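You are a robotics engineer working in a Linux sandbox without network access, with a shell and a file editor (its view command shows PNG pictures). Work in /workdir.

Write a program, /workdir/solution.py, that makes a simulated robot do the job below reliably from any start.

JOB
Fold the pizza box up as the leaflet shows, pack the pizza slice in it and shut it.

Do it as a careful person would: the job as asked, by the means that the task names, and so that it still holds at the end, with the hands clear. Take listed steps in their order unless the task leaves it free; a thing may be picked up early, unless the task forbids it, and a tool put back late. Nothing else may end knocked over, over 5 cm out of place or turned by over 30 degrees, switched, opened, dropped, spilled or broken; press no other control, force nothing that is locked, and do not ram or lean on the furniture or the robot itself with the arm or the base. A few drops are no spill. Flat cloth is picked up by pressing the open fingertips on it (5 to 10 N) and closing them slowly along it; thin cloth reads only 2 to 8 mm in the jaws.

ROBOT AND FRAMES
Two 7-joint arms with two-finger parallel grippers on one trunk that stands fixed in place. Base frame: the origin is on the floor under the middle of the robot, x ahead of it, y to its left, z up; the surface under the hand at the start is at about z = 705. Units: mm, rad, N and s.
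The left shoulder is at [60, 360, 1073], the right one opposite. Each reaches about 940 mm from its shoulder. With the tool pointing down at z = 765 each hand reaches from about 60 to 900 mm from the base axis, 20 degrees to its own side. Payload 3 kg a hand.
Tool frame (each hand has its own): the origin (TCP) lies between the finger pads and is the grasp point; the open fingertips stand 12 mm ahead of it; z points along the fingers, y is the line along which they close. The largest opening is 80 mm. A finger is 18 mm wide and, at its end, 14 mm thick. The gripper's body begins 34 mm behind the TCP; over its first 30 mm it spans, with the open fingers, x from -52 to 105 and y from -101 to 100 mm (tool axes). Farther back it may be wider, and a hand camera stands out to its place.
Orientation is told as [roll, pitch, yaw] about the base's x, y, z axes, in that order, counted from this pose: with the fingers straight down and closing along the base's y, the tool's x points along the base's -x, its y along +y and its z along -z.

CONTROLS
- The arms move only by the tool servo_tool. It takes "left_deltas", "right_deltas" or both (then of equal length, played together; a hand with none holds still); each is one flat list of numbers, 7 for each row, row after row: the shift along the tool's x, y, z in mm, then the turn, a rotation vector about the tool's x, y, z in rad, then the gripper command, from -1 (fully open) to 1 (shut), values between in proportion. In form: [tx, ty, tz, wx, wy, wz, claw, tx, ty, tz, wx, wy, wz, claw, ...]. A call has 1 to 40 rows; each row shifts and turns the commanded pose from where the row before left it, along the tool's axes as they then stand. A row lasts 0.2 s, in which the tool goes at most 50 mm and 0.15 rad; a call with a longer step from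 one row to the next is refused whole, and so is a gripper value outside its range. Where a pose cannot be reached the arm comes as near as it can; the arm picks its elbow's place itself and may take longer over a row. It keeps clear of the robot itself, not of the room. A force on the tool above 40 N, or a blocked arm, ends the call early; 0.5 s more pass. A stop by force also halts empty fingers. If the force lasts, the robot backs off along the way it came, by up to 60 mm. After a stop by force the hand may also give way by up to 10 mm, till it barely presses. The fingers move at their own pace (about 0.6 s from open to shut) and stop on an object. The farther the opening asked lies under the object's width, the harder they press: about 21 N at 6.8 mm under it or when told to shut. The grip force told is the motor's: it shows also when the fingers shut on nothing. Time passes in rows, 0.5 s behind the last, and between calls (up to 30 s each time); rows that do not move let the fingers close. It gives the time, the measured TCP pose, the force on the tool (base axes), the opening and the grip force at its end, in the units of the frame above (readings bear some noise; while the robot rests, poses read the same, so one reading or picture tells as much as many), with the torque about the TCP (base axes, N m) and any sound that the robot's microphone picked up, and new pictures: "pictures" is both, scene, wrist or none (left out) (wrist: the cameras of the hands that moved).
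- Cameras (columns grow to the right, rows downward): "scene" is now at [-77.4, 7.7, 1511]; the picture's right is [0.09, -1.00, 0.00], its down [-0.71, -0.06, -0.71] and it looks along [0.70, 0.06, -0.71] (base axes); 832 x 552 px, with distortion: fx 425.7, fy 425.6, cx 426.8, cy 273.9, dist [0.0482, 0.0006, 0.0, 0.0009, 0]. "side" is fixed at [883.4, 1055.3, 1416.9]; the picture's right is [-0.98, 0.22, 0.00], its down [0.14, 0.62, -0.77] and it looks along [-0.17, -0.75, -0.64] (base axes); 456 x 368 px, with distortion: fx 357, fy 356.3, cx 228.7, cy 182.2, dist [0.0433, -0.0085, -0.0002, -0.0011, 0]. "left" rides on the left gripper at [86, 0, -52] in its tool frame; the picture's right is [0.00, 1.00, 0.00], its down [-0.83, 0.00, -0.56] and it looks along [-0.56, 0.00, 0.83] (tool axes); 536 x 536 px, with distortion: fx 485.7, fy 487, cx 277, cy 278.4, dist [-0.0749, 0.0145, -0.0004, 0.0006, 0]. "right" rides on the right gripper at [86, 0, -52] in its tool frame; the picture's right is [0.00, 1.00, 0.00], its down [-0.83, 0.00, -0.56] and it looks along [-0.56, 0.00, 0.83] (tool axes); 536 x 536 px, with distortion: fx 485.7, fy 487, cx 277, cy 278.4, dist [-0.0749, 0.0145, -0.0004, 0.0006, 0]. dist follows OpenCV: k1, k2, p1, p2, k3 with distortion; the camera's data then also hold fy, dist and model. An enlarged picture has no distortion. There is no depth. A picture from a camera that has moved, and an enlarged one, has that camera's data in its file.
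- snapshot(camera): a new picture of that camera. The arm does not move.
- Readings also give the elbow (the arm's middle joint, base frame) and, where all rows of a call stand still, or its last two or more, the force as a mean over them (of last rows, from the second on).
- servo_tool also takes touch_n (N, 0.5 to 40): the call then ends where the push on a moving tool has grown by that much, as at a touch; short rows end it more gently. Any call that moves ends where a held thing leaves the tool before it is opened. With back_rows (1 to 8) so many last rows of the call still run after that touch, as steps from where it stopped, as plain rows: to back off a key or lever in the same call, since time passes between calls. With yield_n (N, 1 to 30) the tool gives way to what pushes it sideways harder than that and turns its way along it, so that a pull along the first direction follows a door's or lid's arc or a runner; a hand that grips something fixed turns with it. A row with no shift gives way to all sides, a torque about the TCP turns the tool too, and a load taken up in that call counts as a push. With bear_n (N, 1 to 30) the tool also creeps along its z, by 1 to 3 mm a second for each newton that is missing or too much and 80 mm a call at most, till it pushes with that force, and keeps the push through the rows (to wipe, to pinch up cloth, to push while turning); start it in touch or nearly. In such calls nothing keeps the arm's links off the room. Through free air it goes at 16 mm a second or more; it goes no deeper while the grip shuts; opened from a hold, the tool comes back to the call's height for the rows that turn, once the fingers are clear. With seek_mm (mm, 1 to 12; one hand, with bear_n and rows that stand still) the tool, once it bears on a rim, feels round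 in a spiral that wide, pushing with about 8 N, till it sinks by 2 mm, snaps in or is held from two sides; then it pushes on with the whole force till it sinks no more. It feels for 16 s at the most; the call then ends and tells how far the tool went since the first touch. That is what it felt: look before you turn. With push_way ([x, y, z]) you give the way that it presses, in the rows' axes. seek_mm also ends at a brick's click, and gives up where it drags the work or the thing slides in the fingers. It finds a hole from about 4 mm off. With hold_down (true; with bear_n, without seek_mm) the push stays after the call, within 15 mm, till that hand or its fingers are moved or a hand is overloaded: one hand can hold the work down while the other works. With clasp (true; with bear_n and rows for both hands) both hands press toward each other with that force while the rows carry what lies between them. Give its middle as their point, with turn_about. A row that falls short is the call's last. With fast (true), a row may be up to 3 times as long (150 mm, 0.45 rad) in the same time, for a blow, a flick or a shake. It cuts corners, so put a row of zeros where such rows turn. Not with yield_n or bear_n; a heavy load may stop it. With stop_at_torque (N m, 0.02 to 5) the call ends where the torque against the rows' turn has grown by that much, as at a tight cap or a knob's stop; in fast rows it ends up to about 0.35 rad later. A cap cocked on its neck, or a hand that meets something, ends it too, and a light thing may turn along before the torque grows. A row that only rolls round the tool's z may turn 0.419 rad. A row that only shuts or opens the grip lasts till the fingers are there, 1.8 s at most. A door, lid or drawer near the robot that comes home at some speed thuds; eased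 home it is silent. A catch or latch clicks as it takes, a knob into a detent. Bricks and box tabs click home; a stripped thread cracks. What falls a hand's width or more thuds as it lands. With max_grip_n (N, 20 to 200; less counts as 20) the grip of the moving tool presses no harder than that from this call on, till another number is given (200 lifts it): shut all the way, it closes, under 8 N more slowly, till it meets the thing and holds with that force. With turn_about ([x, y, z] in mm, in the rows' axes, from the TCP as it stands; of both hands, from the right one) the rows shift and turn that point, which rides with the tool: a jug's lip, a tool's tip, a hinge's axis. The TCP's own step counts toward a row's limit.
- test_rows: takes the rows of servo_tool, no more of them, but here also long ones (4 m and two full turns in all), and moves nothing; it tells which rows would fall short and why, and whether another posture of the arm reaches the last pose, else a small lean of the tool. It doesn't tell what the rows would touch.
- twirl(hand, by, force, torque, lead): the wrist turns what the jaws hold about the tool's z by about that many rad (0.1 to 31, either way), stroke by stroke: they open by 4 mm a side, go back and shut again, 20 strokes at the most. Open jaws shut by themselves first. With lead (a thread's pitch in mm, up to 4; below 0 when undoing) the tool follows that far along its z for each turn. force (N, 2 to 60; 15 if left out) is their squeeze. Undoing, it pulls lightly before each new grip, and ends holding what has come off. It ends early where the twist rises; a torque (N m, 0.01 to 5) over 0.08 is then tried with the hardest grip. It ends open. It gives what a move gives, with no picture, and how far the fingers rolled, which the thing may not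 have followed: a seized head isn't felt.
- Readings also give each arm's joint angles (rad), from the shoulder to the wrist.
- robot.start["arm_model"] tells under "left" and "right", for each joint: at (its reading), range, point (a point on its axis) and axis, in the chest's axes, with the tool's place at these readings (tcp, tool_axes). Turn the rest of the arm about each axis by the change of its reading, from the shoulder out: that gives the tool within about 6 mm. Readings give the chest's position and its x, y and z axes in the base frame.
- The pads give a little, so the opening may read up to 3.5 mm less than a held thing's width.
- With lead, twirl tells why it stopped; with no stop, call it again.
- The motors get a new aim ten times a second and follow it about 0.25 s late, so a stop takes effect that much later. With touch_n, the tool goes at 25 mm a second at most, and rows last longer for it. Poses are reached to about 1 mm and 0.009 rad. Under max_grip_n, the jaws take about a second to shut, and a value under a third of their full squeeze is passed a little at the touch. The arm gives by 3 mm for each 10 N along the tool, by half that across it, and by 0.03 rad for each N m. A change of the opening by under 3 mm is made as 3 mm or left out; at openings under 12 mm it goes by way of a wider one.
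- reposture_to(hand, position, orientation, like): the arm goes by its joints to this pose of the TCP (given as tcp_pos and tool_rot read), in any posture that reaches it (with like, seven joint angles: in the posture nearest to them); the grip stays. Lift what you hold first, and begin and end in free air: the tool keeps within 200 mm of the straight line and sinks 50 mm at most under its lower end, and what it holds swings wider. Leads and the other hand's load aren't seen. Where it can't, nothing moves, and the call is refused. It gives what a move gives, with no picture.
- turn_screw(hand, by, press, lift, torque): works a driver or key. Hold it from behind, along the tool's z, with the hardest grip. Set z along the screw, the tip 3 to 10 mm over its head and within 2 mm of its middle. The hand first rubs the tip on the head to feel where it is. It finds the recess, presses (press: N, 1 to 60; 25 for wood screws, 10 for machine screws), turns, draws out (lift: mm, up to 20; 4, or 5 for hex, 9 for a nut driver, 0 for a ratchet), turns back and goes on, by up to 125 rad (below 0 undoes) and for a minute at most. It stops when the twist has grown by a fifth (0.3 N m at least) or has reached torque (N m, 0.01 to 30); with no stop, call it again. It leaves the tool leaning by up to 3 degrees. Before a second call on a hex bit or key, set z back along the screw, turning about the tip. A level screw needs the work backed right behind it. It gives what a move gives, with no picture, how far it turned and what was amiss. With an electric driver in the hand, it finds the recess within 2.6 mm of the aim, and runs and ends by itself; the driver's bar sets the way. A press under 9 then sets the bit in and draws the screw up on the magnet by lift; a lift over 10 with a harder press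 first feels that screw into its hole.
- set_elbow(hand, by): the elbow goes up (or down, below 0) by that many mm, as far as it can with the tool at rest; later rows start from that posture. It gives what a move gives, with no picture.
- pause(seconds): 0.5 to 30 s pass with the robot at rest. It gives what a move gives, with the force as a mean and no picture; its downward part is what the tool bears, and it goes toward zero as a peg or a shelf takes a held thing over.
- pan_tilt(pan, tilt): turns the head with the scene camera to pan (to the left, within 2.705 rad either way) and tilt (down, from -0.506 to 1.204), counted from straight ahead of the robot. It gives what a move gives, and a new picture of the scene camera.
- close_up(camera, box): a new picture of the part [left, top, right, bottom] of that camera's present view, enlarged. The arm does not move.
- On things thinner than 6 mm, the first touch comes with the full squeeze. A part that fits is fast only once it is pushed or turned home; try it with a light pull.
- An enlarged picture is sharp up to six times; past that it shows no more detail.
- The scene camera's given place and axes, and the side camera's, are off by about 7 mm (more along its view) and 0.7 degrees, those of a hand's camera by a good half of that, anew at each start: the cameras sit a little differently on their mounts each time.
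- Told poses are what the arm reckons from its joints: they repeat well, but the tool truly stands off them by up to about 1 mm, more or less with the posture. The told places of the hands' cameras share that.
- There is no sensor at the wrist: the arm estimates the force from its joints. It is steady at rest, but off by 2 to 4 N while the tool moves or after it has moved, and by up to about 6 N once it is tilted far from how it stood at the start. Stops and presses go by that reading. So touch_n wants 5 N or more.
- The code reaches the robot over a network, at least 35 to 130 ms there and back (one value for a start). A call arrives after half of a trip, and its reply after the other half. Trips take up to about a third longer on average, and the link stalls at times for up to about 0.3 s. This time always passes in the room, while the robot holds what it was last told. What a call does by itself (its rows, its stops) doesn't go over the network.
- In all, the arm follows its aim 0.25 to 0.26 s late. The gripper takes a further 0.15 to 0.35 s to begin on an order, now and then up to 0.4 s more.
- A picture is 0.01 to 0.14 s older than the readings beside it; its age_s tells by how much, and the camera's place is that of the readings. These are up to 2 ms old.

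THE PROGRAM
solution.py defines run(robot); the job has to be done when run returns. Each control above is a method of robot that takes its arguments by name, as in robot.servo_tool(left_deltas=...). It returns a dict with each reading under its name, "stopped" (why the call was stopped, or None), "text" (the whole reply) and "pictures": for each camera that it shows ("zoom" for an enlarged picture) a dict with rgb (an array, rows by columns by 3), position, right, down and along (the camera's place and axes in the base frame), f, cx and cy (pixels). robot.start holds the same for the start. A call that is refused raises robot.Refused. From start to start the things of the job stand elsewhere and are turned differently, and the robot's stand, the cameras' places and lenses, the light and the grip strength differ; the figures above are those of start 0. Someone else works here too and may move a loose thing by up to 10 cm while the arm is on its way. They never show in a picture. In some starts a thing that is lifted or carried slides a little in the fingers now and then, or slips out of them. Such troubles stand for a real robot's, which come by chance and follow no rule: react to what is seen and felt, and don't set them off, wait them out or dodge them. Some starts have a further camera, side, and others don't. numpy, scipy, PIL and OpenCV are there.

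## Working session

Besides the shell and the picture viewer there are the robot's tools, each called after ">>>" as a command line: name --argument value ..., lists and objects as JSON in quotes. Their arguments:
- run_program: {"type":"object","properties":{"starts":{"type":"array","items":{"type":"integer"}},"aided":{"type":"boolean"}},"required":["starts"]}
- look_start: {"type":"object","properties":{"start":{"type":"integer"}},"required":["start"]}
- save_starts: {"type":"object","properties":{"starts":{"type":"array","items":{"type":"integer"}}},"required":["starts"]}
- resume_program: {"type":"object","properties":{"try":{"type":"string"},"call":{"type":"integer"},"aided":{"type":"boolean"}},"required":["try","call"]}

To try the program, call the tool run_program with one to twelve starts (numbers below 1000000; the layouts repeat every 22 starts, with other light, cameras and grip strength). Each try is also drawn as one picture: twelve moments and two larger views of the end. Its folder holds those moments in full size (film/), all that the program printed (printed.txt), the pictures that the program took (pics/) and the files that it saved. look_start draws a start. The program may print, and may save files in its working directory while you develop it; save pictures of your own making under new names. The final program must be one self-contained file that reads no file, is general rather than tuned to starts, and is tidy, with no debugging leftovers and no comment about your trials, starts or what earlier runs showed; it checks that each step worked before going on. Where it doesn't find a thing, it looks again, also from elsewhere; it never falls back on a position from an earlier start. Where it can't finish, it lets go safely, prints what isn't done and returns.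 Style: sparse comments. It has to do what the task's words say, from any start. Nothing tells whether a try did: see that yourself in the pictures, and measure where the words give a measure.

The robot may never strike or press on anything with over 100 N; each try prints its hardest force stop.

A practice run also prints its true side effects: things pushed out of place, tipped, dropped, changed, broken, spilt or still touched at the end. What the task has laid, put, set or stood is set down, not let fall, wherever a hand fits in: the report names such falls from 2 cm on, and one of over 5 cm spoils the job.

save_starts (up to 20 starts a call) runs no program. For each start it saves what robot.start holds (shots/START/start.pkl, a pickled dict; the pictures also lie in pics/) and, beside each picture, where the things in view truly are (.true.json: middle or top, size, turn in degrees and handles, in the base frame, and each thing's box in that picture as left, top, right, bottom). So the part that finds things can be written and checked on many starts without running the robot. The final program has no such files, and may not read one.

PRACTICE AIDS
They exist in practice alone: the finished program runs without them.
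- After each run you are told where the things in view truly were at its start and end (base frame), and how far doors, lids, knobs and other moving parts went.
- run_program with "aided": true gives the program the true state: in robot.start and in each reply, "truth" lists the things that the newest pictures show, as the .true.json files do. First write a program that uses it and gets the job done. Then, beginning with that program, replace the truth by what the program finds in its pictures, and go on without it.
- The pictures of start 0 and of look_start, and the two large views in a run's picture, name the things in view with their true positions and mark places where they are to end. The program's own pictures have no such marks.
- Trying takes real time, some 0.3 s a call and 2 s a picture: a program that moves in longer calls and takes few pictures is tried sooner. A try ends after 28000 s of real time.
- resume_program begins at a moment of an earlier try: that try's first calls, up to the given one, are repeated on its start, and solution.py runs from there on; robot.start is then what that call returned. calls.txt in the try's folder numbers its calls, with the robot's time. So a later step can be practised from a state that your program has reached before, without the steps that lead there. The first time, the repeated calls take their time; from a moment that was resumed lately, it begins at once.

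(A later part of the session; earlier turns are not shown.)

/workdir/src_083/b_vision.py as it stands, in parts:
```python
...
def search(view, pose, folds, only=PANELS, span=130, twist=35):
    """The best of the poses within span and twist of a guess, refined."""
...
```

```bash
cd /workdir; python3 - <<'E'
from PIL import Image, ImageDraw
fs=['051','086','129','174','207','218']
W=Image.new('RGB',(3*450,2*450))
for i,f in enumerate(fs):
    im=Image.open(f'runs/084_start252/pics/{f}_left.png').convert('RGB').resize((450,450)); ImageDraw.Draw(im).text((5,5),f,fill=(0,255,255)); W.paste(im,(i%3*450,i//3*450))
W.save('/tmp/c.png')
E
(cat src/dbg.py; echo "OPT.update(fix=False,trace=(),last=2)") > src/t.py; src/mk t
```

```text
(no output)
```

View /tmp/c.png

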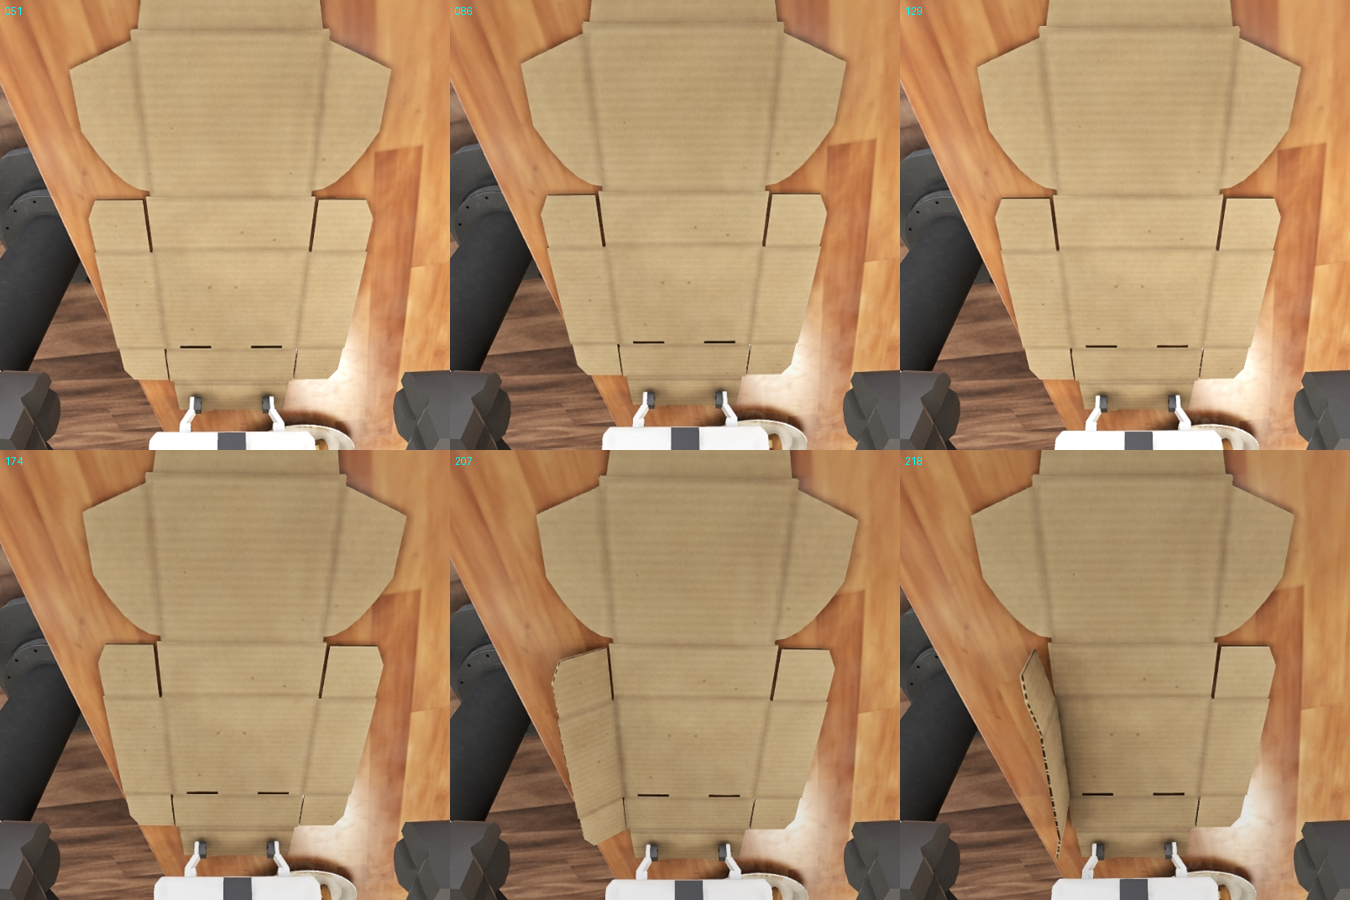

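>>> run_program --starts '[252,234]' --aided true

```text
start 252: the program ran to its end; ended at 315 s after 207 calls; force stops 0; side effects: none; picture: runs/085_start252/film.png
truly, at the start (base frame, mm): pizza box middle [609.0, 229.0, 706.0], turned 5.0 degrees; pizza slice middle [569.0, -84.0, 726.0], turned -86.0 degrees; pizza box inside top [609.0, 230.0, 708.0], turned 5.0 degrees; pizza box left back ear middle [494.0, 318.0, 706.0], turned to 0.0 degrees (shut 90.0, open 0.0); pizza box back wall middle [599.0, 332.0, 706.0], turned to -0.0 degrees (shut 90.0, open 0.0); pizza box left side middle [503.0, 219.0, 706.0], turned to -0.0 degrees (shut 90.0, open 0.0); pizza box left lid wing middle [496.0, 424.0, 706.0], turned to 0.0 degrees (shut 90.0, open 0.0); pizza box lid middle [590.0, 430.0, 706.0], turned to 0.0 degrees (shut 90.0, open 0.0); pizza plate middle [573.0, -84.0, 714.0], turned -86.0 degrees; pizza box right back ear middle [705.0, 338.0, 706.0], turned to 0.0 degrees (shut 90.0, open 0.0); coffee mill crank middle [740.0, -437.0, 903.0], turned to 0.0 degrees (shut 0.0, open 360.0); pizza box right side middle [715.0, 239.0, 706.0], turned to -0.0 degrees (shut 90.0, open 0.0); pizza box left front ear middle [513.0, 119.0, 706.0], turned to -0.0 degrees (shut 90.0, open 0.0); pizza box right lid wing middle [683.0, 442.0, 706.0], turned to 0.0 degrees (shut 90.0, open 0.0); pizza box front wall middle [619.0, 125.0, 706.0], turned to -0.0 degrees (shut 90.0, open 0.0); coffee mill middle [740.0, -370.0, 788.0], turned -90.0 degrees
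truly, at the end (base frame, mm): pizza box middle [537.0, 232.0, 707.0], turned -12.0 degrees; pizza slice middle [569.0, -84.0, 726.0], turned -86.0 degrees; pizza box inside top [538.0, 234.0, 708.0], turned -12.0 degrees; pizza box inner wall middle [501.0, 67.0, 706.0], turned to 0.1 degrees (shut 90.0, open 0.0); pizza box wall top middle [508.0, 99.0, 707.0], turned to -0.1 degrees (shut 90.0, open 0.0); pizza box front wall middle [515.0, 131.0, 707.0], turned to 0.0 degrees (shut 90.0, open 0.0); pizza box left front ear middle [412.0, 157.0, 707.0], turned to 0.1 degrees (shut 90.0, open 0.0); pizza box right front ear middle [619.0, 112.0, 707.0], turned to 0.0 degrees (shut 90.0, open 0.0); pizza plate middle [573.0, -84.0, 714.0], turned -86.0 degrees; pizza box left side middle [434.0, 255.0, 707.0], turned to 0.0 degrees (shut 90.0, open 0.0); pizza box right side middle [641.0, 209.0, 707.0], turned to 0.0 degrees (shut 90.0, open 0.0); pizza box lid middle [581.0, 430.0, 706.0], turned to 0.0 degrees (shut 90.0, open 0.0); pizza box lid flap middle [601.0, 521.0, 707.0], turned to 0.0 degrees (shut 90.0, open 0.0); pizza box left lid wing middle [490.0, 453.0, 707.0], turned to 0.0 degrees (shut 90.0, open 0.0); pizza box right lid wing middle [674.0, 413.0, 707.0], turned to 0.0 degrees (shut 90.0, open 0.0); pizza box back wall middle [560.0, 334.0, 706.0], turned to 0.0 degrees (shut 90.0, open 0.0)
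truly, parts that move: pizza box left back ear turns from 90 (shut) to 0 (open) degrees: 0 at the start, 0 to 0.4 on the way, 0.3 at the end; pizza box back wall turns from 90 (shut) to 0 (open) degrees: -0 at the start, -0 to 0.1 on the way, 0 at the end; pizza box left side turns from 90 (shut) to 0 (open) degrees: -0 at the start, -0.2 to 1 on the way, 0 at the end; pizza box left lid wing turns from 90 (shut) to 0 (open) degrees: 0 at the start, 0 to 0 on the way, 0 at the end; pizza box lid turns from 90 (shut) to 0 (open) degrees: 0 at the start, 0 to 0.2 on the way, 0 at the end; pizza box right back ear turns from 90 (shut) to 0 (open) degrees: 0 at the start, 0 to 0.1 on the way, 0.1 at the end; coffee mill crank turns from 0 (shut) to 360 (open) degrees: 0 at the start, 0 to 0 on the way, 0 at the end; pizza box right side turns from 90 (shut) to 0 (open) degrees: -0 at the start, -0 to -0 on the way, 0 at the end
[0] edge 379 plate [572. -84.] [573.0, -84.0, 714.0] [1] cal -1.0,2.8,0.3 at [524. 235.  -9.] W(-1.1,2.6,0.2) [2] near=-0/-0 (-1.7,3.2,0.3 q1.0)   the panel has stayed at -0 degrees
near=-0/-0 (-1.2,3.0,0.2 q1.0) [2] near=-0/0 (-1.5,3.3,0.3 q1.0)   the panel has stayed at -0 degrees
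near=-0/0 (-1.5,2.9,0.4 q1.0) [2] near=-0/0 (-1.5,3.4,0.4 q1.0)   the panel has stayed at -0 degrees
near=-0/0 (-1.2,3.2,0.3 q1.0) [2] near=-0/0 (-1.7,2.9,0.4 q1.0)   the panel has stayed at -0 degrees
near=-0/0 (-1.4,2.7,0.3 q1.0) [2] near=-0/0 (-1.6,3.3,0.4 q1.0)   the panel has stayed at -0 degrees
Not done: the near side

start 234: the program ran to its end; ended at 136 s after 72 calls; force stops 0; side effects: slice box inner is still touched; picture: runs/085_start234/film.png
truly, at the start (base frame, mm): pizza box middle [577.0, 104.0, 706.0], turned 28.0 degrees; pizza slice middle [599.0, -220.0, 726.0], turned -93.0 degrees; pizza box inside top [577.0, 105.0, 708.0], turned 28.0 degrees; pizza plate middle [604.0, -220.0, 714.0], turned -93.0 degrees; pizza box lid middle [484.0, 283.0, 706.0], turned to 0.0 degrees (shut 90.0, open 0.0); pizza box left lid wing middle [399.0, 242.0, 706.0], turned to 0.0 degrees (shut 90.0, open 0.0); pizza box back wall middle [529.0, 196.0, 706.0], turned to -0.0 degrees (shut 90.0, open 0.0); pizza box left back ear middle [437.0, 143.0, 706.0], turned to 0.0 degrees (shut 90.0, open 0.0); pizza box lid flap middle [440.0, 366.0, 706.0], turned to -0.0 degrees (shut 90.0, open 0.0); pizza box right lid wing middle [565.0, 330.0, 706.0], turned to 0.0 degrees (shut 90.0, open 0.0); pizza box inner wall middle [656.0, -46.0, 706.0], turned to -0.0 degrees (shut 90.0, open 0.0); pizza box right back ear middle [625.0, 242.0, 706.0], turned to 0.0 degrees (shut 90.0, open 0.0); pizza box left front ear middle [530.0, -34.0, 706.0], turned to -0.0 degrees (shut 90.0, open 0.0); pizza box wall top middle [641.0, -17.0, 706.0], turned to -0.0 degrees (shut 90.0, open 0.0); pizza box left side middle [483.0, 55.0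, 706.0], turned to -0.0 degrees (shut 90.0, open 0.0); coffee mill crank middle [740.0, -587.0, 903.0], turned to 0.0 degrees (shut 0.0, open 360.0)
truly, at the end (base frame, mm): pizza box middle [533.0, 186.0, 707.0], turned -1.0 degrees; pizza box inside top [533.0, 188.0, 708.0], turned -1.0 degrees; pizza box inner wall middle [531.0, 17.0, 706.0], turned to 0.2 degrees (shut 90.0, open 0.0); pizza box wall top middle [531.0, 50.0, 706.0], turned to -0.2 degrees (shut 90.0, open 0.0); pizza box front wall middle [532.0, 83.0, 707.0], turned to -0.0 degrees (shut 90.0, open 0.0); pizza box left front ear middle [448.0, 88.0, 736.0], turned to -12.3 degrees (shut 90.0, open 0.0); pizza box right front ear middle [638.0, 85.0, 707.0], turned to 0.6 degrees (shut 90.0, open 0.0); pizza box left side middle [455.0, 187.0, 736.0], turned to 87.6 degrees (shut 90.0, open 0.0); pizza box right side middle [639.0, 185.0, 707.0], turned to 0.0 degrees (shut 90.0, open 0.0); pizza plate middle [604.0, -220.0, 714.0], turned -93.0 degrees; pizza box back wall middle [533.0, 290.0, 707.0], turned to -0.0 degrees (shut 90.0, open 0.0); pizza box lid middle [534.0, 389.0, 707.0], turned to -0.0 degrees (shut 90.0, open 0.0); pizza box left back ear middle [449.0, 287.0, 736.0], turned to -12.5 degrees (shut 90.0, open 0.0); pizza box lid flap middle [535.0, 482.0, 707.0], turned to 0.0 degrees (shut 90.0, open 0.0); pizza box right back ear middle [639.0, 286.0, 707.0], turned to 0.2 degrees (shut 90.0, open 0.0); pizza box left lid wing middle [440.0, 393.0, 707.0], turned to 0.1 degrees (shut 90.0, open 0.0)
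truly, parts that move: pizza box lid turns from 90 (shut) to 0 (open) degrees: 0 at the start, 0 to 0.1 on the way, -0 at the end; pizza box left lid wing turns from 90 (shut) to 0 (open) degrees: 0 at the start, 0 to 0.1 on the way, 0.1 at the end; pizza box back wall turns from 90 (shut) to 0 (open) degrees: -0 at the start, -0.2 to -0 on the way, -0 at the end; pizza box left back ear turns from 90 (shut) to 0 (open) degrees: 0 at the start, -28.2 to 0 on the way, -12.5 at the end; pizza box lid flap turns from 90 (shut) to 0 (open) degrees: -0 at the start, -0 to -0 on the way, 0 at the end; pizza box right lid wing turns from 90 (shut) to 0 (open) degrees: 0 at the start, 0 to 0.1 on the way, 0.1 at the end; pizza box inner wall turns from 90 (shut) to 0 (open) degrees: -0 at the start, -0 to 0.2 on the way, 0.2 at the end; pizza box right back ear turns from 90 (shut) to 0 (open) degrees: 0 at the start, 0 to 0.2 on the way, 0.2 at the end
[0] edge 377 plate [ 596. -217.] [604.0, -220.0, 714.0] [1] cal -1.2,1.2,0.0 at [524. 187.   1.] W(-1.2,1.7,0.0) [2] near=34/36 (-1.4,2.0,0.2 q1.0)  (-1.5,1.1,-0.2 q1.0) The box is folded, packed and shut.
```

```bash
cd /workdir; dev/tr 085_start252 2 3 | grep -v "go<\|free_h" | head -120
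```

```text
STEP 2
43 79.1 pry<stand_up l tip -155.1,-34.7,-1.3 F -0.0,0.7,-0.2 g 0.0 17.1N 
44 80.3 pry<stand_up l tip -152.7,-35.1,-1.3 F -0.1,0.2,-1.1 g 0.0 17.3N 
45 81.0 pry<stand_up l tip -152.0,-34.8,-1.1 F -3.2,-0.6,-0.8 g 0.0 17.3N 
46 81.8 pry<stand_up l tip -151.9,-34.7,-0.9 F -8.1,0.9,-0.3 g 0.0 16.9N 
47 82.7 pry<stand_up l tip -151.9,-34.8,-0.9 F -10.6,0.3,0.1 g 0.0 16.9N 
48 84.9 pry<stand_up l tip -152.4,-34.9,2.8 F -0.2,0.4,-0.4 g 0.0 17.1N 
49 86.0 pry<stand_up l tip -151.0,-34.7,2.5 F -0.7,0.3,-0.1 g 0.0 17.0N 
50 86.7 pry<stand_up l tip -149.4,-34.9,2.6 F -0.7,0.1,0.0 g 0.0 17.2N 
51 87.5 pry<stand_up l tip -148.2,-34.3,2.5 F -0.2,0.2,-0.1 g 0.0 17.5N 
52 88.2 pry<stand_up l tip -147.0,-35.0,2.0 F -3.1,0.1,-0.1 g 0.0 17.4N 
53 89.0 pry<stand_up l tip -146.3,-34.2,2.2 F -3.6,0.0,-0.2 g 0.0 17.1N 
54 89.8 pry<stand_up l tip -145.5,-34.2,2.1 F -6.0,1.9,0.6 g 0.0 17.2N 
55 90.5 pry<stand_up l tip -144.2,-33.5,2.5 F -8.6,3.8,1.1 g 0.0 16.9N 
56 91.3 pry<stand_up l tip -143.3,-33.3,2.2 F -10.7,6.4,1.9 g 0.0 17.2N 
57 98.6 pry<stand_up l tip -98.7,-34.5,55.9 F 0.1,0.1,-0.8 g 0.0 16.9N 
58 101.0 pry<stand_up l tip -164.6,-34.5,32.8 F 0.1,0.6,0.0 g 0.0 17.2N 
60  snap view<view 
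  SEE near=-0/-0 (-1.7,3.2,0.3 q1.0)
67  snap view<view 
  SEE near=-0/-0 (-1.2,3.0,0.2 q1.0)
STEP 2
69 117.2 press<hold r tip -0.7,-168.3,5.7 F -0.8,-0.7,-0.7 g 80.0 0.0N 
70 119.3 bear<bear_down r tip -0.5,-168.1,5.2 F -6.9,-9.1,26.5 g 80.0 0.0N 
72 124.6 pry<stand_up l tip -156.6,-34.6,-0.6 F 1.3,0.2,-0.9 g 0.0 17.4N 
73 125.8 pry<stand_up l tip -154.7,-34.9,-0.3 F -2.9,0.2,-1.1 g 0.0 17.1N 
74 126.5 pry<stand_up l tip -154.7,-34.9,-0.2 F -6.7,0.5,-0.3 g 0.0 17.1N 
75 127.5 pry<stand_up l tip -154.7,-34.9,-0.2 F -9.0,-0.1,-0.2 g 0.0 17.2N 
76 128.3 pry<stand_up l tip -154.6,-34.9,-0.2 F -12.8,1.7,0.6 g 0.0 17.4N 
77 130.9 pry<stand_up l tip -156.8,-34.4,2.5 F 1.6,-0.0,-1.3 g 0.0 17.5N 
78 131.6 pry<stand_up l tip -155.0,-34.3,2.1 F 0.5,0.1,-1.1 g 0.0 16.9N 
79 132.4 pry<stand_up l tip -153.1,-34.6,2.8 F 0.5,-0.5,-0.8 g 0.0 17.5N 
80 133.3 pry<stand_up l tip -152.0,-34.3,2.0 F 0.9,-0.4,-0.9 g 0.0 17.3N 
81 134.1 pry<stand_up l tip -150.8,-35.0,2.3 F 1.0,-0.2,-1.0 g 0.0 17.6N 
82 134.8 pry<stand_up l tip -149.7,-34.3,1.5 F 0.9,-0.5,-0.8 g 0.0 17.0N 
83 135.6 pry<stand_up l tip -147.4,-34.6,1.7 F 0.8,-0.2,-0.6 g 0.0 17.5N 
84 136.3 pry<stand_up l tip -146.6,-34.0,2.0 F -1.2,-0.7,-0.9 g 0.0 17.3N 
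85 137.1 pry<stand_up l tip -145.5,-33.7,1.9 F -3.9,1.5,-0.8 g 0.0 17.0N 
86 137.9 pry<stand_up l tip -144.5,-33.5,1.8 F -4.8,2.8,-0.4 g 0.0 17.4N 
87 138.8 pry<stand_up l tip -141.2,-33.9,2.5 F 0.1,1.1,1.3 g 0.0 17.5N 
88 139.5 pry<stand_up l tip -140.6,-34.2,2.6 F -1.8,1.5,2.4 g 0.0 17.6N 
89 140.3 pry<stand_up l tip -139.2,-34.7,2.7 F -2.4,0.2,2.7 g 0.0 17.3N 
90 141.0 pry<stand_up l tip -138.0,-35.0,2.7 F -2.5,0.5,2.4 g 0.0 17.6N 
91 141.8 pry<stand_up l tip -136.7,-34.6,2.8 F -2.3,-0.7,2.6 g 0.0 17.4N 
92 142.7 pry<stand_up l tip -135.4,-34.5,2.4 F -4.2,-0.2,3.9 g 0.0 17.2N 
93 143.5 pry<stand_up l tip -133.3,-34.6,2.4 F -2.7,0.2,2.8 g 0.0 17.3N 
94 144.2 pry<stand_up l tip -131.8,-34.6,2.8 F -2.5,0.9,2.5 g 0.0 17.5N 
95 151.6 pry<stand_up l tip -89.5,-34.0,55.9 F 1.8,-0.3,-0.8 g 0.0 17.3N 
96 154.2 pry<stand_up l tip -165.9,-34.1,32.6 F 2.1,0.1,0.3 g 0.0 17.4N 
98  snap view<view 
  SEE near=-0/0 (-1.5,3.3,0.3 q1.0)
105  snap view<view 
  SEE near=-0/0 (-1.5,2.9,0.4 q1.0)
STEP 2
107 170.2 press<hold r tip -0.5,-168.0,6.4 F -0.6,-0.5,-0.2 g 80.0 0.0N 
108 172.3 bear<bear_down r tip -0.2,-168.1,5.1 F -7.1,-7.8,26.1 g 79.9 0.1N 
110 177.7 pry<stand_up l tip -155.3,-34.3,-0.1 F -3.1,0.2,8.8 g 0.0 17.1N 
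111 179.0 pry<stand_up l tip -152.5,-34.1,0.0 F -0.3,0.2,3.2 g 0.0 16.9N 
112 179.8 pry<stand_up l tip -150.5,-34.0,-0.1 F -0.9,0.1,3.5 g 0.0 17.4N 
113 180.5 pry<stand_up l tip -149.5,-34.4,-0.3 F -2.1,-0.7,2.8 g 0.0 17.4N 
114 181.3 pry<stand_up l tip -148.1,-33.8,-0.2 F -1.1,-0.5,2.7 g 0.0 17.2N 
115 182.2 pry<stand_up l tip -146.8,-33.9,-0.2 F -2.7,0.0,3.3 g 0.0 17.5N 
116 182.9 pry<stand_up l tip -146.6,-34.0,-0.1 F -6.7,0.8,3.8 g 0.0 17.5N 
117 183.7 pry<stand_up l tip -146.1,-33.6,0.1 F -10.9,2.4,5.2 g 0.0 17.6N 
118 185.6 pry<stand_up l tip -146.0,-34.4,1.8 F 0.5,-0.5,-0.1 g 0.0 17.3N 
119 186.4 pry<stand_up l tip -145.7,-34.3,1.4 F -2.2,1.6,0.3 g 0.0 16.8N 
120 187.2 pry<stand_up l tip -145.1,-33.8,1.6 F -4.4,1.5,-0.1 g 0.0 17.0N 
121 187.9 pry<stand_up l tip -144.0,-33.1,1.5 F -6.9,3.4,1.1 g 0.0 17.1N 
122 188.7 pry<stand_up l tip -142.8,-32.7,1.4 F -6.5,2.9,0.1 g 0.0 16.6N 
123 189.4 pry<stand_up l tip -139.0,-33.9,2.3 F -1.0,2.8,3.0 g 0.0 17.1N 
124 190.2 pry<stand_up l tip -138.2,-34.3,2.6 F -2.8,1.1,3.6 g 0.0 17.2N 
125 190.9 pry<stand_up l tip -137.2,-34.7,2.7 F -3.1,1.2,3.6 g 0.0 17.3N 
126 191.7 pry<stand_up l tip -135.2,-34.7,2.5 F -3.1,-0.2,4.0 g 0.0 16.6N 
127 192.4 pry<stand_up l tip -133.9,-34.6,3.0 F -3.3,-1.3,4.3 g 0.0 17.3N 
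128 193.4 pry<stand_up l tip -132.0,-34.4,2.5 F -4.6,-0.2,4.6 g 0.0 17.0N 
129 194.2 pry<stand_up l tip -130.2,-34.4,2.6 F -3.1,-0.6,3.6 g 0.0 17.4N 
130 201.5 pry<stand_up l tip -88.4,-34.0,55.2 F 0.3,0.3,-1.2 g 0.0 17.2N 
131 204.1 pry<stand_up l tip -164.0,-33.8,31.7 F 0.5,0.4,-0.3 g 0.0 17.7N 
133  snap view<view 
  SEE near=-0/0 (-1.5,3.4,0.4 q1.0)
140  snap view<view 
  SEE near=-0/0 (-1.2,3.2,0.3 q1.0)
STEP 2
142 220.0 press<hold r tip -0.6,-168.2,6.4 F -1.0,-0.4,-0.7 g 80.0 0.0N 
143 222.2 bear<bear_down r tip 0.1,-167.8,5.4 F -6.0,-7.5,24.8 g 79.6 0.1N 
145 228.2 pry<stand_up l tip -156.6,-33.4,0.1 F 1.8,0.5,4.6 g 0.0 16.5N 
146 229.6 pry<stand_up l tip -153.9,-33.6,0.8 F 1.4,-0.4,-0.4 g 0.0 16.7N 
147 230.6 pry<stand_up l tip -152.4,-34.1,0.5 F 1.6,-0.6,-0.6 g 0.0 16.3N 
148 231.7 pry<stand_up l tip -151.1,-33.6,0.1 F 0.6,-0.2,1.3 g 0.0 16.5N 
149 232.4 pry<stand_up l tip -148.9,-33.6,0.4 F 1.4,-0.5,-0.7 g 0.0 16.5N 
150 233.3 pry<stand_up l tip -147.3,-34.1,0.4 F 1.5,-0.4,-0.2 g 0.0 16.6N 
151 234.1 pry<stand_up l tip -147.1,-33.9,0.2 F -2.1,-0.6,2.0 g 0.0 16.4N 
152 234.8 pry<stand_up l tip -146.2,-33.6,0.1 F -5.4,1.7,3.4 g 0.0 16.8N 
153 235.6 pry<stand_up l tip -145.9,-33.5,0.1 F -6.7,1.5,3.5 g 0.0 16.0N 
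154 236.4 pry<stand_up l tip -145.0,-33.3,0.3 F -9.3,3.6,4.2 g 0.0 16.2N 
155 238.5 pry<stand_up l tip -147.3,-33.2,2.3 F 1.0,-0.0,0.0 g 0.0 16.2N 
156 239.3 pry<stand_up l tip -145.9,-34.0,2.5 F -0.4,-1.2,-0.1 g 0.0 16.6N 
157 240.0 pry<stand_up l tip -145.3,-33.4,2.4 F -2.2,-0.6,-0.3 g 0.0 16.1N 
158 240.8 pry<stand_up l tip -144.2,-32.7,2.2 F -4.8,1.5,-0.2 g 0.0 16.4N 
159 241.6 pry<stand_up l tip -143.5,-32.3,2.1 F -6.7,5.0,0.0 g 0.0 16.7N 
160 242.3 pry<stand_up l tip -141.7,-32.6,2.8 F -5.1,2.0,7.1 g 0.0 16.6N 
161 243.1 pry<stand_up l tip -139.0,-33.4,2.4 F -1.5,1.4,2.9 g 0.0 16.5N 
162 243.8 pry<stand_up l tip -137.2,-33.9,2.7 F -2.6,0.2,2.8 g 0.0 16.5N 
163 244.6 pry<stand_up l tip -135.7,-33.8,2.8 F -2.6,-1.0,2.5 g 0.0 16.5N 
164 245.3 pry<stand_up l tip -134.0,-33.3,2.6 F -2.1,-1.2,2.5 g 0.0 16.8N 
165 246.1 pry<stand_up l tip -132.2,-33.5,2.6 F -1.5,0.8,2.6 g 0.0 16.4N 
166 246.8 pry<stand_up l tip -131.0,-33.6,2.7 F -2.1,0.1,2.3 g 0.0 16.4N 
167 254.2 pry<stand_up l tip -88.7,-33.3,55.4 F -0.5,0.0,0.4 g 0.0 17.0N 
168 256.8 pry<stand_up l tip -165.6,-33.5,33.1 F 1.4,0.1,-0.2 g 0.0 16.8N 
170  snap view<view 
  SEE near=-0/0 (-1.7,2.9,0.4 q1.0)
177  snap view<view 
  SEE near=-0/0 (-1.4,2.7,0.3 q1.0)
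STEP 2
179 273.4 press<hold r tip -0.5,-167.3,6.1 F -1.3,-1.1,0.1 g 80.0 0.0N 
180 275.6 bear<bear_down r tip -0.3,-167.0,5.3 F -5.4,-7.5,25.8 g 80.0 0.0N 
182 281.7 pry<stand_up l tip -156.0,-34.0,-0.1 F -0.3,0.1,1.1 g 0.0 17.2N 
183 283.0 pry<stand_up l tip -153.4,-34.1,0.5 F -0.0,0.2,-1.6 g 0.0 17.5N 
184 284.0 pry<stand_up l tip -151.3,-34.0,0.1 F 0.2,0.4,-1.6 g 0.0 17.0N 
185 284.7 pry<stand_up l tip -150.3,-33.8,0.6 F 0.4,0.1,-1.5 g 0.0 17.3N 
```

```bash
cd /workdir; dev/tr 085_start234 2 3 | head -50; grep -n "def find_table_edge" -A32 src/b_vision.py
```

```text
STEP 2
37 70.9 pry<stand_up l tip -157.4,-35.1,-1.0 F 2.0,1.0,1.0 g 0.0 21.0N 
38 72.0 pry<stand_up l tip -155.9,-35.5,-0.7 F -3.8,-0.3,2.0 g 0.0 20.6N 
39 72.8 pry<stand_up l tip -155.8,-35.5,-0.7 F -7.0,1.0,3.4 g 0.0 20.3N 
40 73.5 pry<stand_up l tip -155.8,-35.5,-0.7 F -9.8,0.1,6.8 g 0.0 20.5N 
41 74.3 pry<stand_up l tip -155.7,-35.4,-0.7 F -13.0,1.0,8.0 g 0.0 19.6N 
42 76.8 pry<stand_up l tip -158.5,-35.1,2.2 F -0.6,-1.4,1.8 g 0.0 20.0N 
43 77.6 pry<stand_up l tip -156.6,-35.1,2.6 F 0.7,-0.3,0.8 g 0.0 20.0N 
44 78.3 pry<stand_up l tip -155.7,-35.4,2.9 F -0.2,0.5,0.6 g 0.0 21.2N 
45 79.3 pry<stand_up l tip -154.0,-35.2,2.0 F 0.6,1.8,1.9 g 0.0 20.8N 
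46 80.0 pry<stand_up l tip -152.1,-35.2,2.1 F 0.4,-0.2,0.6 g 0.0 20.3N 
47 80.8 pry<stand_up l tip -151.3,-35.5,2.6 F 0.7,-1.1,2.5 g 0.0 20.7N 
48 81.5 pry<stand_up l tip -149.4,-35.1,1.6 F 0.5,-0.3,2.3 g 0.0 20.4N 
49 82.3 pry<stand_up l tip -148.1,-35.3,1.9 F 2.1,-1.0,0.9 g 0.0 20.6N 
50 83.0 pry<stand_up l tip -147.2,-34.8,2.1 F -0.6,1.1,0.2 g 0.0 20.5N 
51 83.8 pry<stand_up l tip -146.2,-34.3,1.7 F -1.6,-0.1,0.3 g 0.0 20.3N 
52 84.5 pry<stand_up l tip -145.5,-34.2,1.7 F -4.7,1.4,0.5 g 0.0 20.8N 
53 85.3 pry<stand_up l tip -144.3,-33.8,1.9 F -5.6,1.6,2.9 g 0.0 20.2N 
54 86.0 pry<stand_up l tip -143.9,-33.9,1.7 F -5.6,1.1,3.0 g 0.0 20.7N 
55 86.8 pry<stand_up l tip -142.5,-33.6,1.5 F -8.3,3.3,2.8 g 0.0 20.4N 
56 87.5 pry<stand_up l tip -141.3,-33.3,1.6 F -9.9,2.6,3.6 g 0.0 20.0N 
57 94.9 pry<stand_up l tip -96.2,-33.3,58.5 F -3.0,5.1,10.3 g 0.0 20.7N near=76 
58 97.4 pry<stand_up l tip -166.5,-34.8,32.7 F 1.1,0.3,0.7 g 0.0 20.4N near=36 
60  snap view<view 
  SEE near=34/36 (-1.4,2.0,0.2 q1.0)
65 109.0 push<stand_up l tip -158.5,-35.3,18.1 F 0.5,0.5,1.3 g 0.0 19.6N 
66 116.1 push<stand_up l tip -59.4,-36.2,33.1 F -4.3,-2.7,2.7 g 0.0 19.5N near=135 
67 119.7 bear<push l tip -54.2,-36.2,24.8 F 4.9,2.1,22.5 g 0.0 20.7N near=146 near_front=-20 near_back=-20 
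68 126.2 paus pause<push near=148 near_front=-28 near_back=-28 
69 129.8 push<stand_up l tip -138.0,-35.3,35.4 F 1.8,2.2,1.8 g 0.0 20.0N near=88 near_front=-12 near_back=-12 
72  snap view<view 
  SEE  (-1.5,1.1,-0.2 q1.0)
241:def find_table_edge(view, plate):
242-    """The x of the last strong line across the picture on the near side of the plate."""
243-    rgb, seen, grid = view.plan(0, 2.0)
244-    rows = (seen.sum(1) > 60) & (grid[:, 0, 0] < plate[0] - PLATE_RADIUS - 20)
245-    if rows.sum() < 20:
246-        return None
247-    shade = np.nanmedian(np.where(seen[..., None], np.log(rgb + 8), np.nan)[rows], 1)
248-    rise = np.abs(shade[4:] - shade[:-4]).sum(1)
249-    strong = np.flatnonzero(rise > max(0.8, 0.6 * rise.max()))
250-    return grid[rows, 0, 0][strong[-1]] + 1 if len(strong) else None
```

```bash
cd /workdir; src/mk; cat > dev/pry_stats.py <<'E'
import glob,re,sys
for f in sorted(glob.glob('runs/0[6-9]*_start*/trace.txt')):
    step=None; seq=[]; out=[]
    for l in open(f):
        if l.startswith('STEP'): step=int(l.split()[1]); seq=[]; out.append((step,seq)); continue
        m=re.search(r'pry<\S* (\w) tip (\S+) F (\S+)',l)
        if m and step is not None: seq.append(([float(x) for x in m[2].split(',')],[float(x) for x in m[3].split(',')],l))
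    s=''
    for st,q in out:
        if q and st in(2,3):
            s+=f' | {st}: land z{q[0][0][2]:5.1f} F{q[0][1][2]:5.1f} n{len(q):2d} end u{q[-3][0][0]:7.1f} z{q[-3][0][2]:4.1f} F{q[-3][1][0]:5.1f} '+('ok ' if re.search(r'(near|far)=[3-9]\d',q[-2][2]+q[-1][2]) else 'NO ')
    if s: print(f[5:17],s)
E
python3 dev/pry_stats.py
```

```text
063_start10/  | 2: land z -1.4 F  1.7 n18 end u -144.6 z 1.9 F -9.3 ok  | 3: land z  1.7 F 11.4 n13 end u  144.2 z 2.0 F 11.3 ok 
063_start155  | 2: land z -2.6 F  1.8 n13 end u -142.8 z-2.8 F -9.3 ok  | 3: land z  2.0 F 12.9 n16 end u  141.0 z 2.1 F 14.2 ok 
063_start156  | 2: land z -2.3 F  1.6 n14 end u -142.5 z-2.9 F-11.8 ok  | 3: land z  1.6 F  6.9 n13 end u  142.7 z 1.8 F  9.3 ok 
063_start158  | 2: land z  1.6 F  9.3 n11 end u -144.6 z 2.1 F-11.4 ok  | 3: land z  1.7 F 10.3 n14 end u  143.3 z 1.9 F 12.2 ok 
063_start165  | 2: land z -3.6 F  1.1 n12 end u -143.5 z-5.9 F-10.2 ok  | 3: land z  1.5 F  8.2 n11 end u  144.2 z 2.1 F 10.4 ok 
063_start168  | 2: land z -1.0 F  2.8 n 9 end u -147.9 z-0.9 F -8.6 ok  | 3: land z  1.8 F  7.7 n15 end u  142.2 z 1.9 F 11.7 ok 
063_start169  | 2: land z  1.7 F  9.6 n10 end u -146.3 z 1.8 F-10.4 ok  | 3: land z  2.4 F  7.4 n12 end u  144.2 z 2.3 F  9.4 ok 
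063_start170  | 2: land z -3.1 F  1.4 n10 end u -144.9 z-4.2 F-10.8 ok  | 3: land z  1.5 F 13.7 n12 end u  144.7 z 1.6 F 11.0 ok 
063_start172  | 2: land z -0.9 F  0.1 n14 end u -140.4 z-1.3 F-10.7 ok  | 3: land z  2.1 F  5.3 n13 end u  142.7 z 2.6 F  9.9 ok 
063_start173  | 2: land z -1.0 F -1.7 n13 end u -143.3 z-1.9 F-10.5 ok  | 3: land z  1.6 F  3.5 n12 end u  143.5 z 1.8 F 11.6 ok 
063_start175  | 2: land z -1.0 F  1.4 n13 end u -142.2 z-0.9 F-10.2 ok  | 3: land z  1.6 F  9.2 n12 end u  143.1 z 2.0 F 10.6 ok 
063_start8/t  | 2: land z -1.7 F  0.8 n 9 end u -149.3 z-1.1 F-11.9 NO  | 3: land z  1.7 F  9.2 n12 end u  144.9 z 1.9 F 10.7 ok 
069_start201  | 2: land z -1.6 F  1.5 n13 end u -142.1 z-1.7 F -9.3 ok  | 3: land z  1.4 F 10.0 n14 end u  143.7 z 1.8 F 12.1 ok 
069_start207  | 2: land z -0.8 F -0.8 n14 end u -140.3 z-1.0 F-10.7 ok  | 3: land z  2.3 F 12.5 n12 end u  146.4 z 2.4 F 11.2 ok 
069_start209  | 2: land z -0.8 F  1.1 n14 end u -143.2 z-1.1 F-10.8 ok  | 3: land z  1.7 F  9.0 n15 end u  142.7 z 1.8 F 11.7 ok 
069_start210  | 2: land z -1.6 F  2.1 n 8 end u -150.7 z-1.7 F-12.3 NO  | 2: land z -1.2 F  0.1 n 8 end u -150.6 z-1.1 F-13.1 NO  | 2: land z -1.7 F  2.2 n20 end u -145.1 z 1.9 F-14.6 ok  | 3: land z  2.4 F 11.5 n12 end u  144.8 z 2.5 F 12.2 ok 
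069_start212  | 2: land z -1.7 F  1.4 n11 end u -147.1 z-1.8 F-12.5 ok  | 3: land z  0.3 F  3.4 n11 end u  145.5 z 0.3 F  9.5 ok 
069_start213  | 2: land z -1.8 F  0.4 n17 end u -144.4 z 1.6 F -9.4 ok  | 3: land z  1.6 F  5.7 n13 end u  143.6 z 2.0 F 10.8 ok 
069_start214  | 2: land z -1.8 F  1.3 n12 end u -144.0 z-1.8 F -8.7 ok  | 3: land z  1.8 F 11.1 n15 end u  141.8 z 2.1 F 14.8 ok 
069_start215  | 2: land z -0.1 F -0.1 n13 end u -142.0 z-1.3 F -9.1 ok  | 3: land z  4.9 F 11.0 n13 end u  141.7 z 5.0 F 12.9 ok 
069_start216  | 2: land z -1.1 F -0.5 n11 end u -144.9 z-1.8 F-10.1 ok  | 3: land z  1.5 F 11.0 n15 end u  142.4 z 1.9 F 12.0 ok 
069_start217  | 2: land z -0.9 F  1.8 n13 end u -143.0 z-1.0 F-11.5 ok  | 3: land z  0.6 F  9.1 n12 end u  144.6 z 0.9 F 12.1 ok 
069_start218  | 2: land z -1.9 F  0.9 n12 end u -143.7 z-2.2 F -9.4 ok  | 3: land z  1.6 F  7.1 n14 end u  141.4 z 1.6 F 11.8 ok 
069_start219  | 2: land z -1.0 F  0.5 n14 end u -140.6 z-1.6 F-10.5 ok  | 3: land z  2.1 F 10.7 n16 end u  142.6 z 2.2 F 14.6 ok 
071_start222  | 2: land z -1.3 F  0.4 n13 end u -143.6 z-2.1 F-10.3 ok  | 3: land z  1.7 F 10.7 n18 end u  139.1 z 1.8 F 14.3 ok 
071_start223  | 2: land z -2.7 F  1.6 n15 end u -141.1 z-4.2 F-11.8 ok  | 3: land z  2.1 F 12.6 n14 end u  141.7 z 2.0 F 12.9 ok 
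073_start210  | 2: land z -1.3 F  1.7 n13 end u -150.3 z 1.6 F-12.7 NO  | 2: land z -2.2 F  1.1 n20 end u -144.0 z 1.9 F -9.6 ok 
074_start210  | 2: land z -1.7 F  1.5 n19 end u -141.7 z 2.0 F-11.4 ok 
075_start10/  | 2: land z -1.0 F  1.3 n15 end u -145.5 z 2.4 F-10.2 ok  | 3: land z  1.6 F 13.3 n17 end u  140.7 z 1.9 F 14.5 ok 
075_start13/  | 2: land z  1.5 F 10.3 n10 end u -147.0 z 1.7 F -9.3 ok  | 3: land z  1.6 F  5.9 n14 end u  142.0 z 1.9 F 10.3 ok 
075_start168  | 2: land z -0.5 F  0.5 n17 end u -145.2 z 2.4 F -7.9 ok  | 3: land z  1.6 F 10.0 n13 end u  142.7 z 1.8 F 13.0 ok 
075_start212  | 2: land z -1.1 F  0.6 n20 end u -142.0 z 2.2 F-10.9 ok  | 3: land z  0.3 F  6.7 n15 end u  142.9 z 0.5 F 13.7 ok 
075_start213  | 2: land z -1.6 F  1.1 n17 end u -145.9 z 2.2 F-10.2 ok  | 3: land z  1.4 F  7.7 n16 end u  140.1 z 1.6 F 12.6 ok 
075_start214  | 2: land z -1.5 F  1.3 n14 end u -141.6 z-2.2 F -9.1 ok  | 3: land z  1.9 F 11.0 n14 end u  142.1 z 1.9 F 12.7 ok 
075_start216  | 2: land z -1.5 F -1.7 n15 end u -140.8 z-2.0 F-12.1 ok  | 3: land z  1.8 F  4.7 n13 end u  143.3 z 2.8 F 10.6 ok 
075_start218  | 2: land z -2.1 F -0.4 n17 end u -142.0 z 1.7 F -8.6 ok  | 3: land z  1.3 F  6.2 n17 end u  140.4 z 1.7 F 11.0 ok 
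075_start219  | 2: land z -1.0 F  0.5 n14 end u -142.1 z-1.2 F-10.6 ok  | 3: land z  2.0 F  8.6 n12 end u  143.7 z 2.2 F 10.0 ok 
075_start230  | 2: land z  2.2 F  9.8 n12 end u -143.4 z 2.1 F -8.1 ok  | 3: land z  1.9 F  9.6 n13 end u  144.3 z 2.1 F 13.2 ok 
075_start56/  | 2: land z -2.1 F  1.0 n19 end u -143.6 z 1.8 F-11.3 ok  | 3: land z  1.6 F  8.7 n12 end u  143.0 z 1.9 F 10.7 ok 
075_start8/t  | 2: land z -1.9 F  0.5 n17 end u -144.4 z 2.0 F -9.3 ok  | 3: land z  1.9 F 10.4 n14 end u  143.9 z 1.6 F 12.3 ok 
083_start13/  | 2: land z  1.5 F 12.0 n13 end u -143.5 z 2.0 F-13.9 ok  | 3: land z  1.6 F  7.8 n13 end u  143.3 z 1.7 F 10.9 ok 
083_start168  | 2: land z  0.4 F  1.8 n20 end u -141.2 z 2.1 F-10.5 ok  | 3: land z  1.7 F 10.0 n14 end u  141.4 z 1.8 F 14.7 ok 
083_start219  | 2: land z -0.4 F  2.4 n18 end u -134.7 z-1.0 F-13.4 ok  | 3: land z  2.0 F  5.9 n13 end u  143.0 z 2.9 F 10.0 ok 
083_start222  | 2: land z -1.0 F  1.2 n16 end u -143.5 z 1.6 F -9.4 ok  | 3: land z  1.7 F  9.2 n16 end u  139.9 z 1.8 F 13.1 ok 
083_start230  | 2: land z  1.8 F  8.0 n11 end u -145.4 z 2.0 F -7.8 ok  | 3: land z  1.8 F 13.3 n14 end u  143.9 z 2.1 F 15.1 ok 
083_start233  | 2: land z  1.7 F  9.8 n10 end u -147.5 z 1.7 F-10.1 ok  | 3: land z  1.4 F 12.1 n15 end u  142.1 z 1.9 F 14.5 ok 
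083_start234  | 2: land z -1.2 F  0.8 n26 end u -138.7 z 3.1 F -9.5 NO  | 2: land z -0.8 F  2.8 n25 end u -141.4 z 1.9 F-10.1 ok  | 3: land z  1.2 F  7.3 n14 end u  143.0 z 1.6 F 10.4 ok 
083_start235  | 2: land z  1.4 F  9.8 n10 end u -147.0 z 1.8 F-10.0 ok  | 3: land z  1.5 F  6.7 n13 end u  143.4 z 1.6 F  9.2 ok 
083_start239  | 2: land z -1.7 F -0.1 n21 end u -138.9 z 1.3 F-11.8 ok  | 3: land z  1.6 F  5.9 n13 end u  143.2 z 1.5 F 11.2 ok 
083_start242  | 2: land z -2.4 F  2.2 n12 end u -141.6 z-4.0 F-11.3 ok  | 3: land z  1.7 F  6.7 n14 end u  141.6 z 1.8 F 13.5 ok 
085_start234  | 2: land z -1.0 F  1.0 n22 end u -141.3 z 1.6 F -9.9 ok 
085_start252  | 2: land z -1.3 F -0.2 n16 end u -143.3 z 2.2 F-10.7 NO  | 2: land z -0.6 F -0.9 n25 end u -131.8 z 2.8 F -2.5 NO  | 2: land z -0.1 F  8.8 n22 end u -130.2 z 2.6 F -3.1 NO  | 2: land z  0.1 F  4.6 n24 end u -131.0 z 2.7 F -2.1 NO  | 2: land z -0.1 F  1.1 n23 end u -131.6 z 2.6 F -4.0 NO 
```

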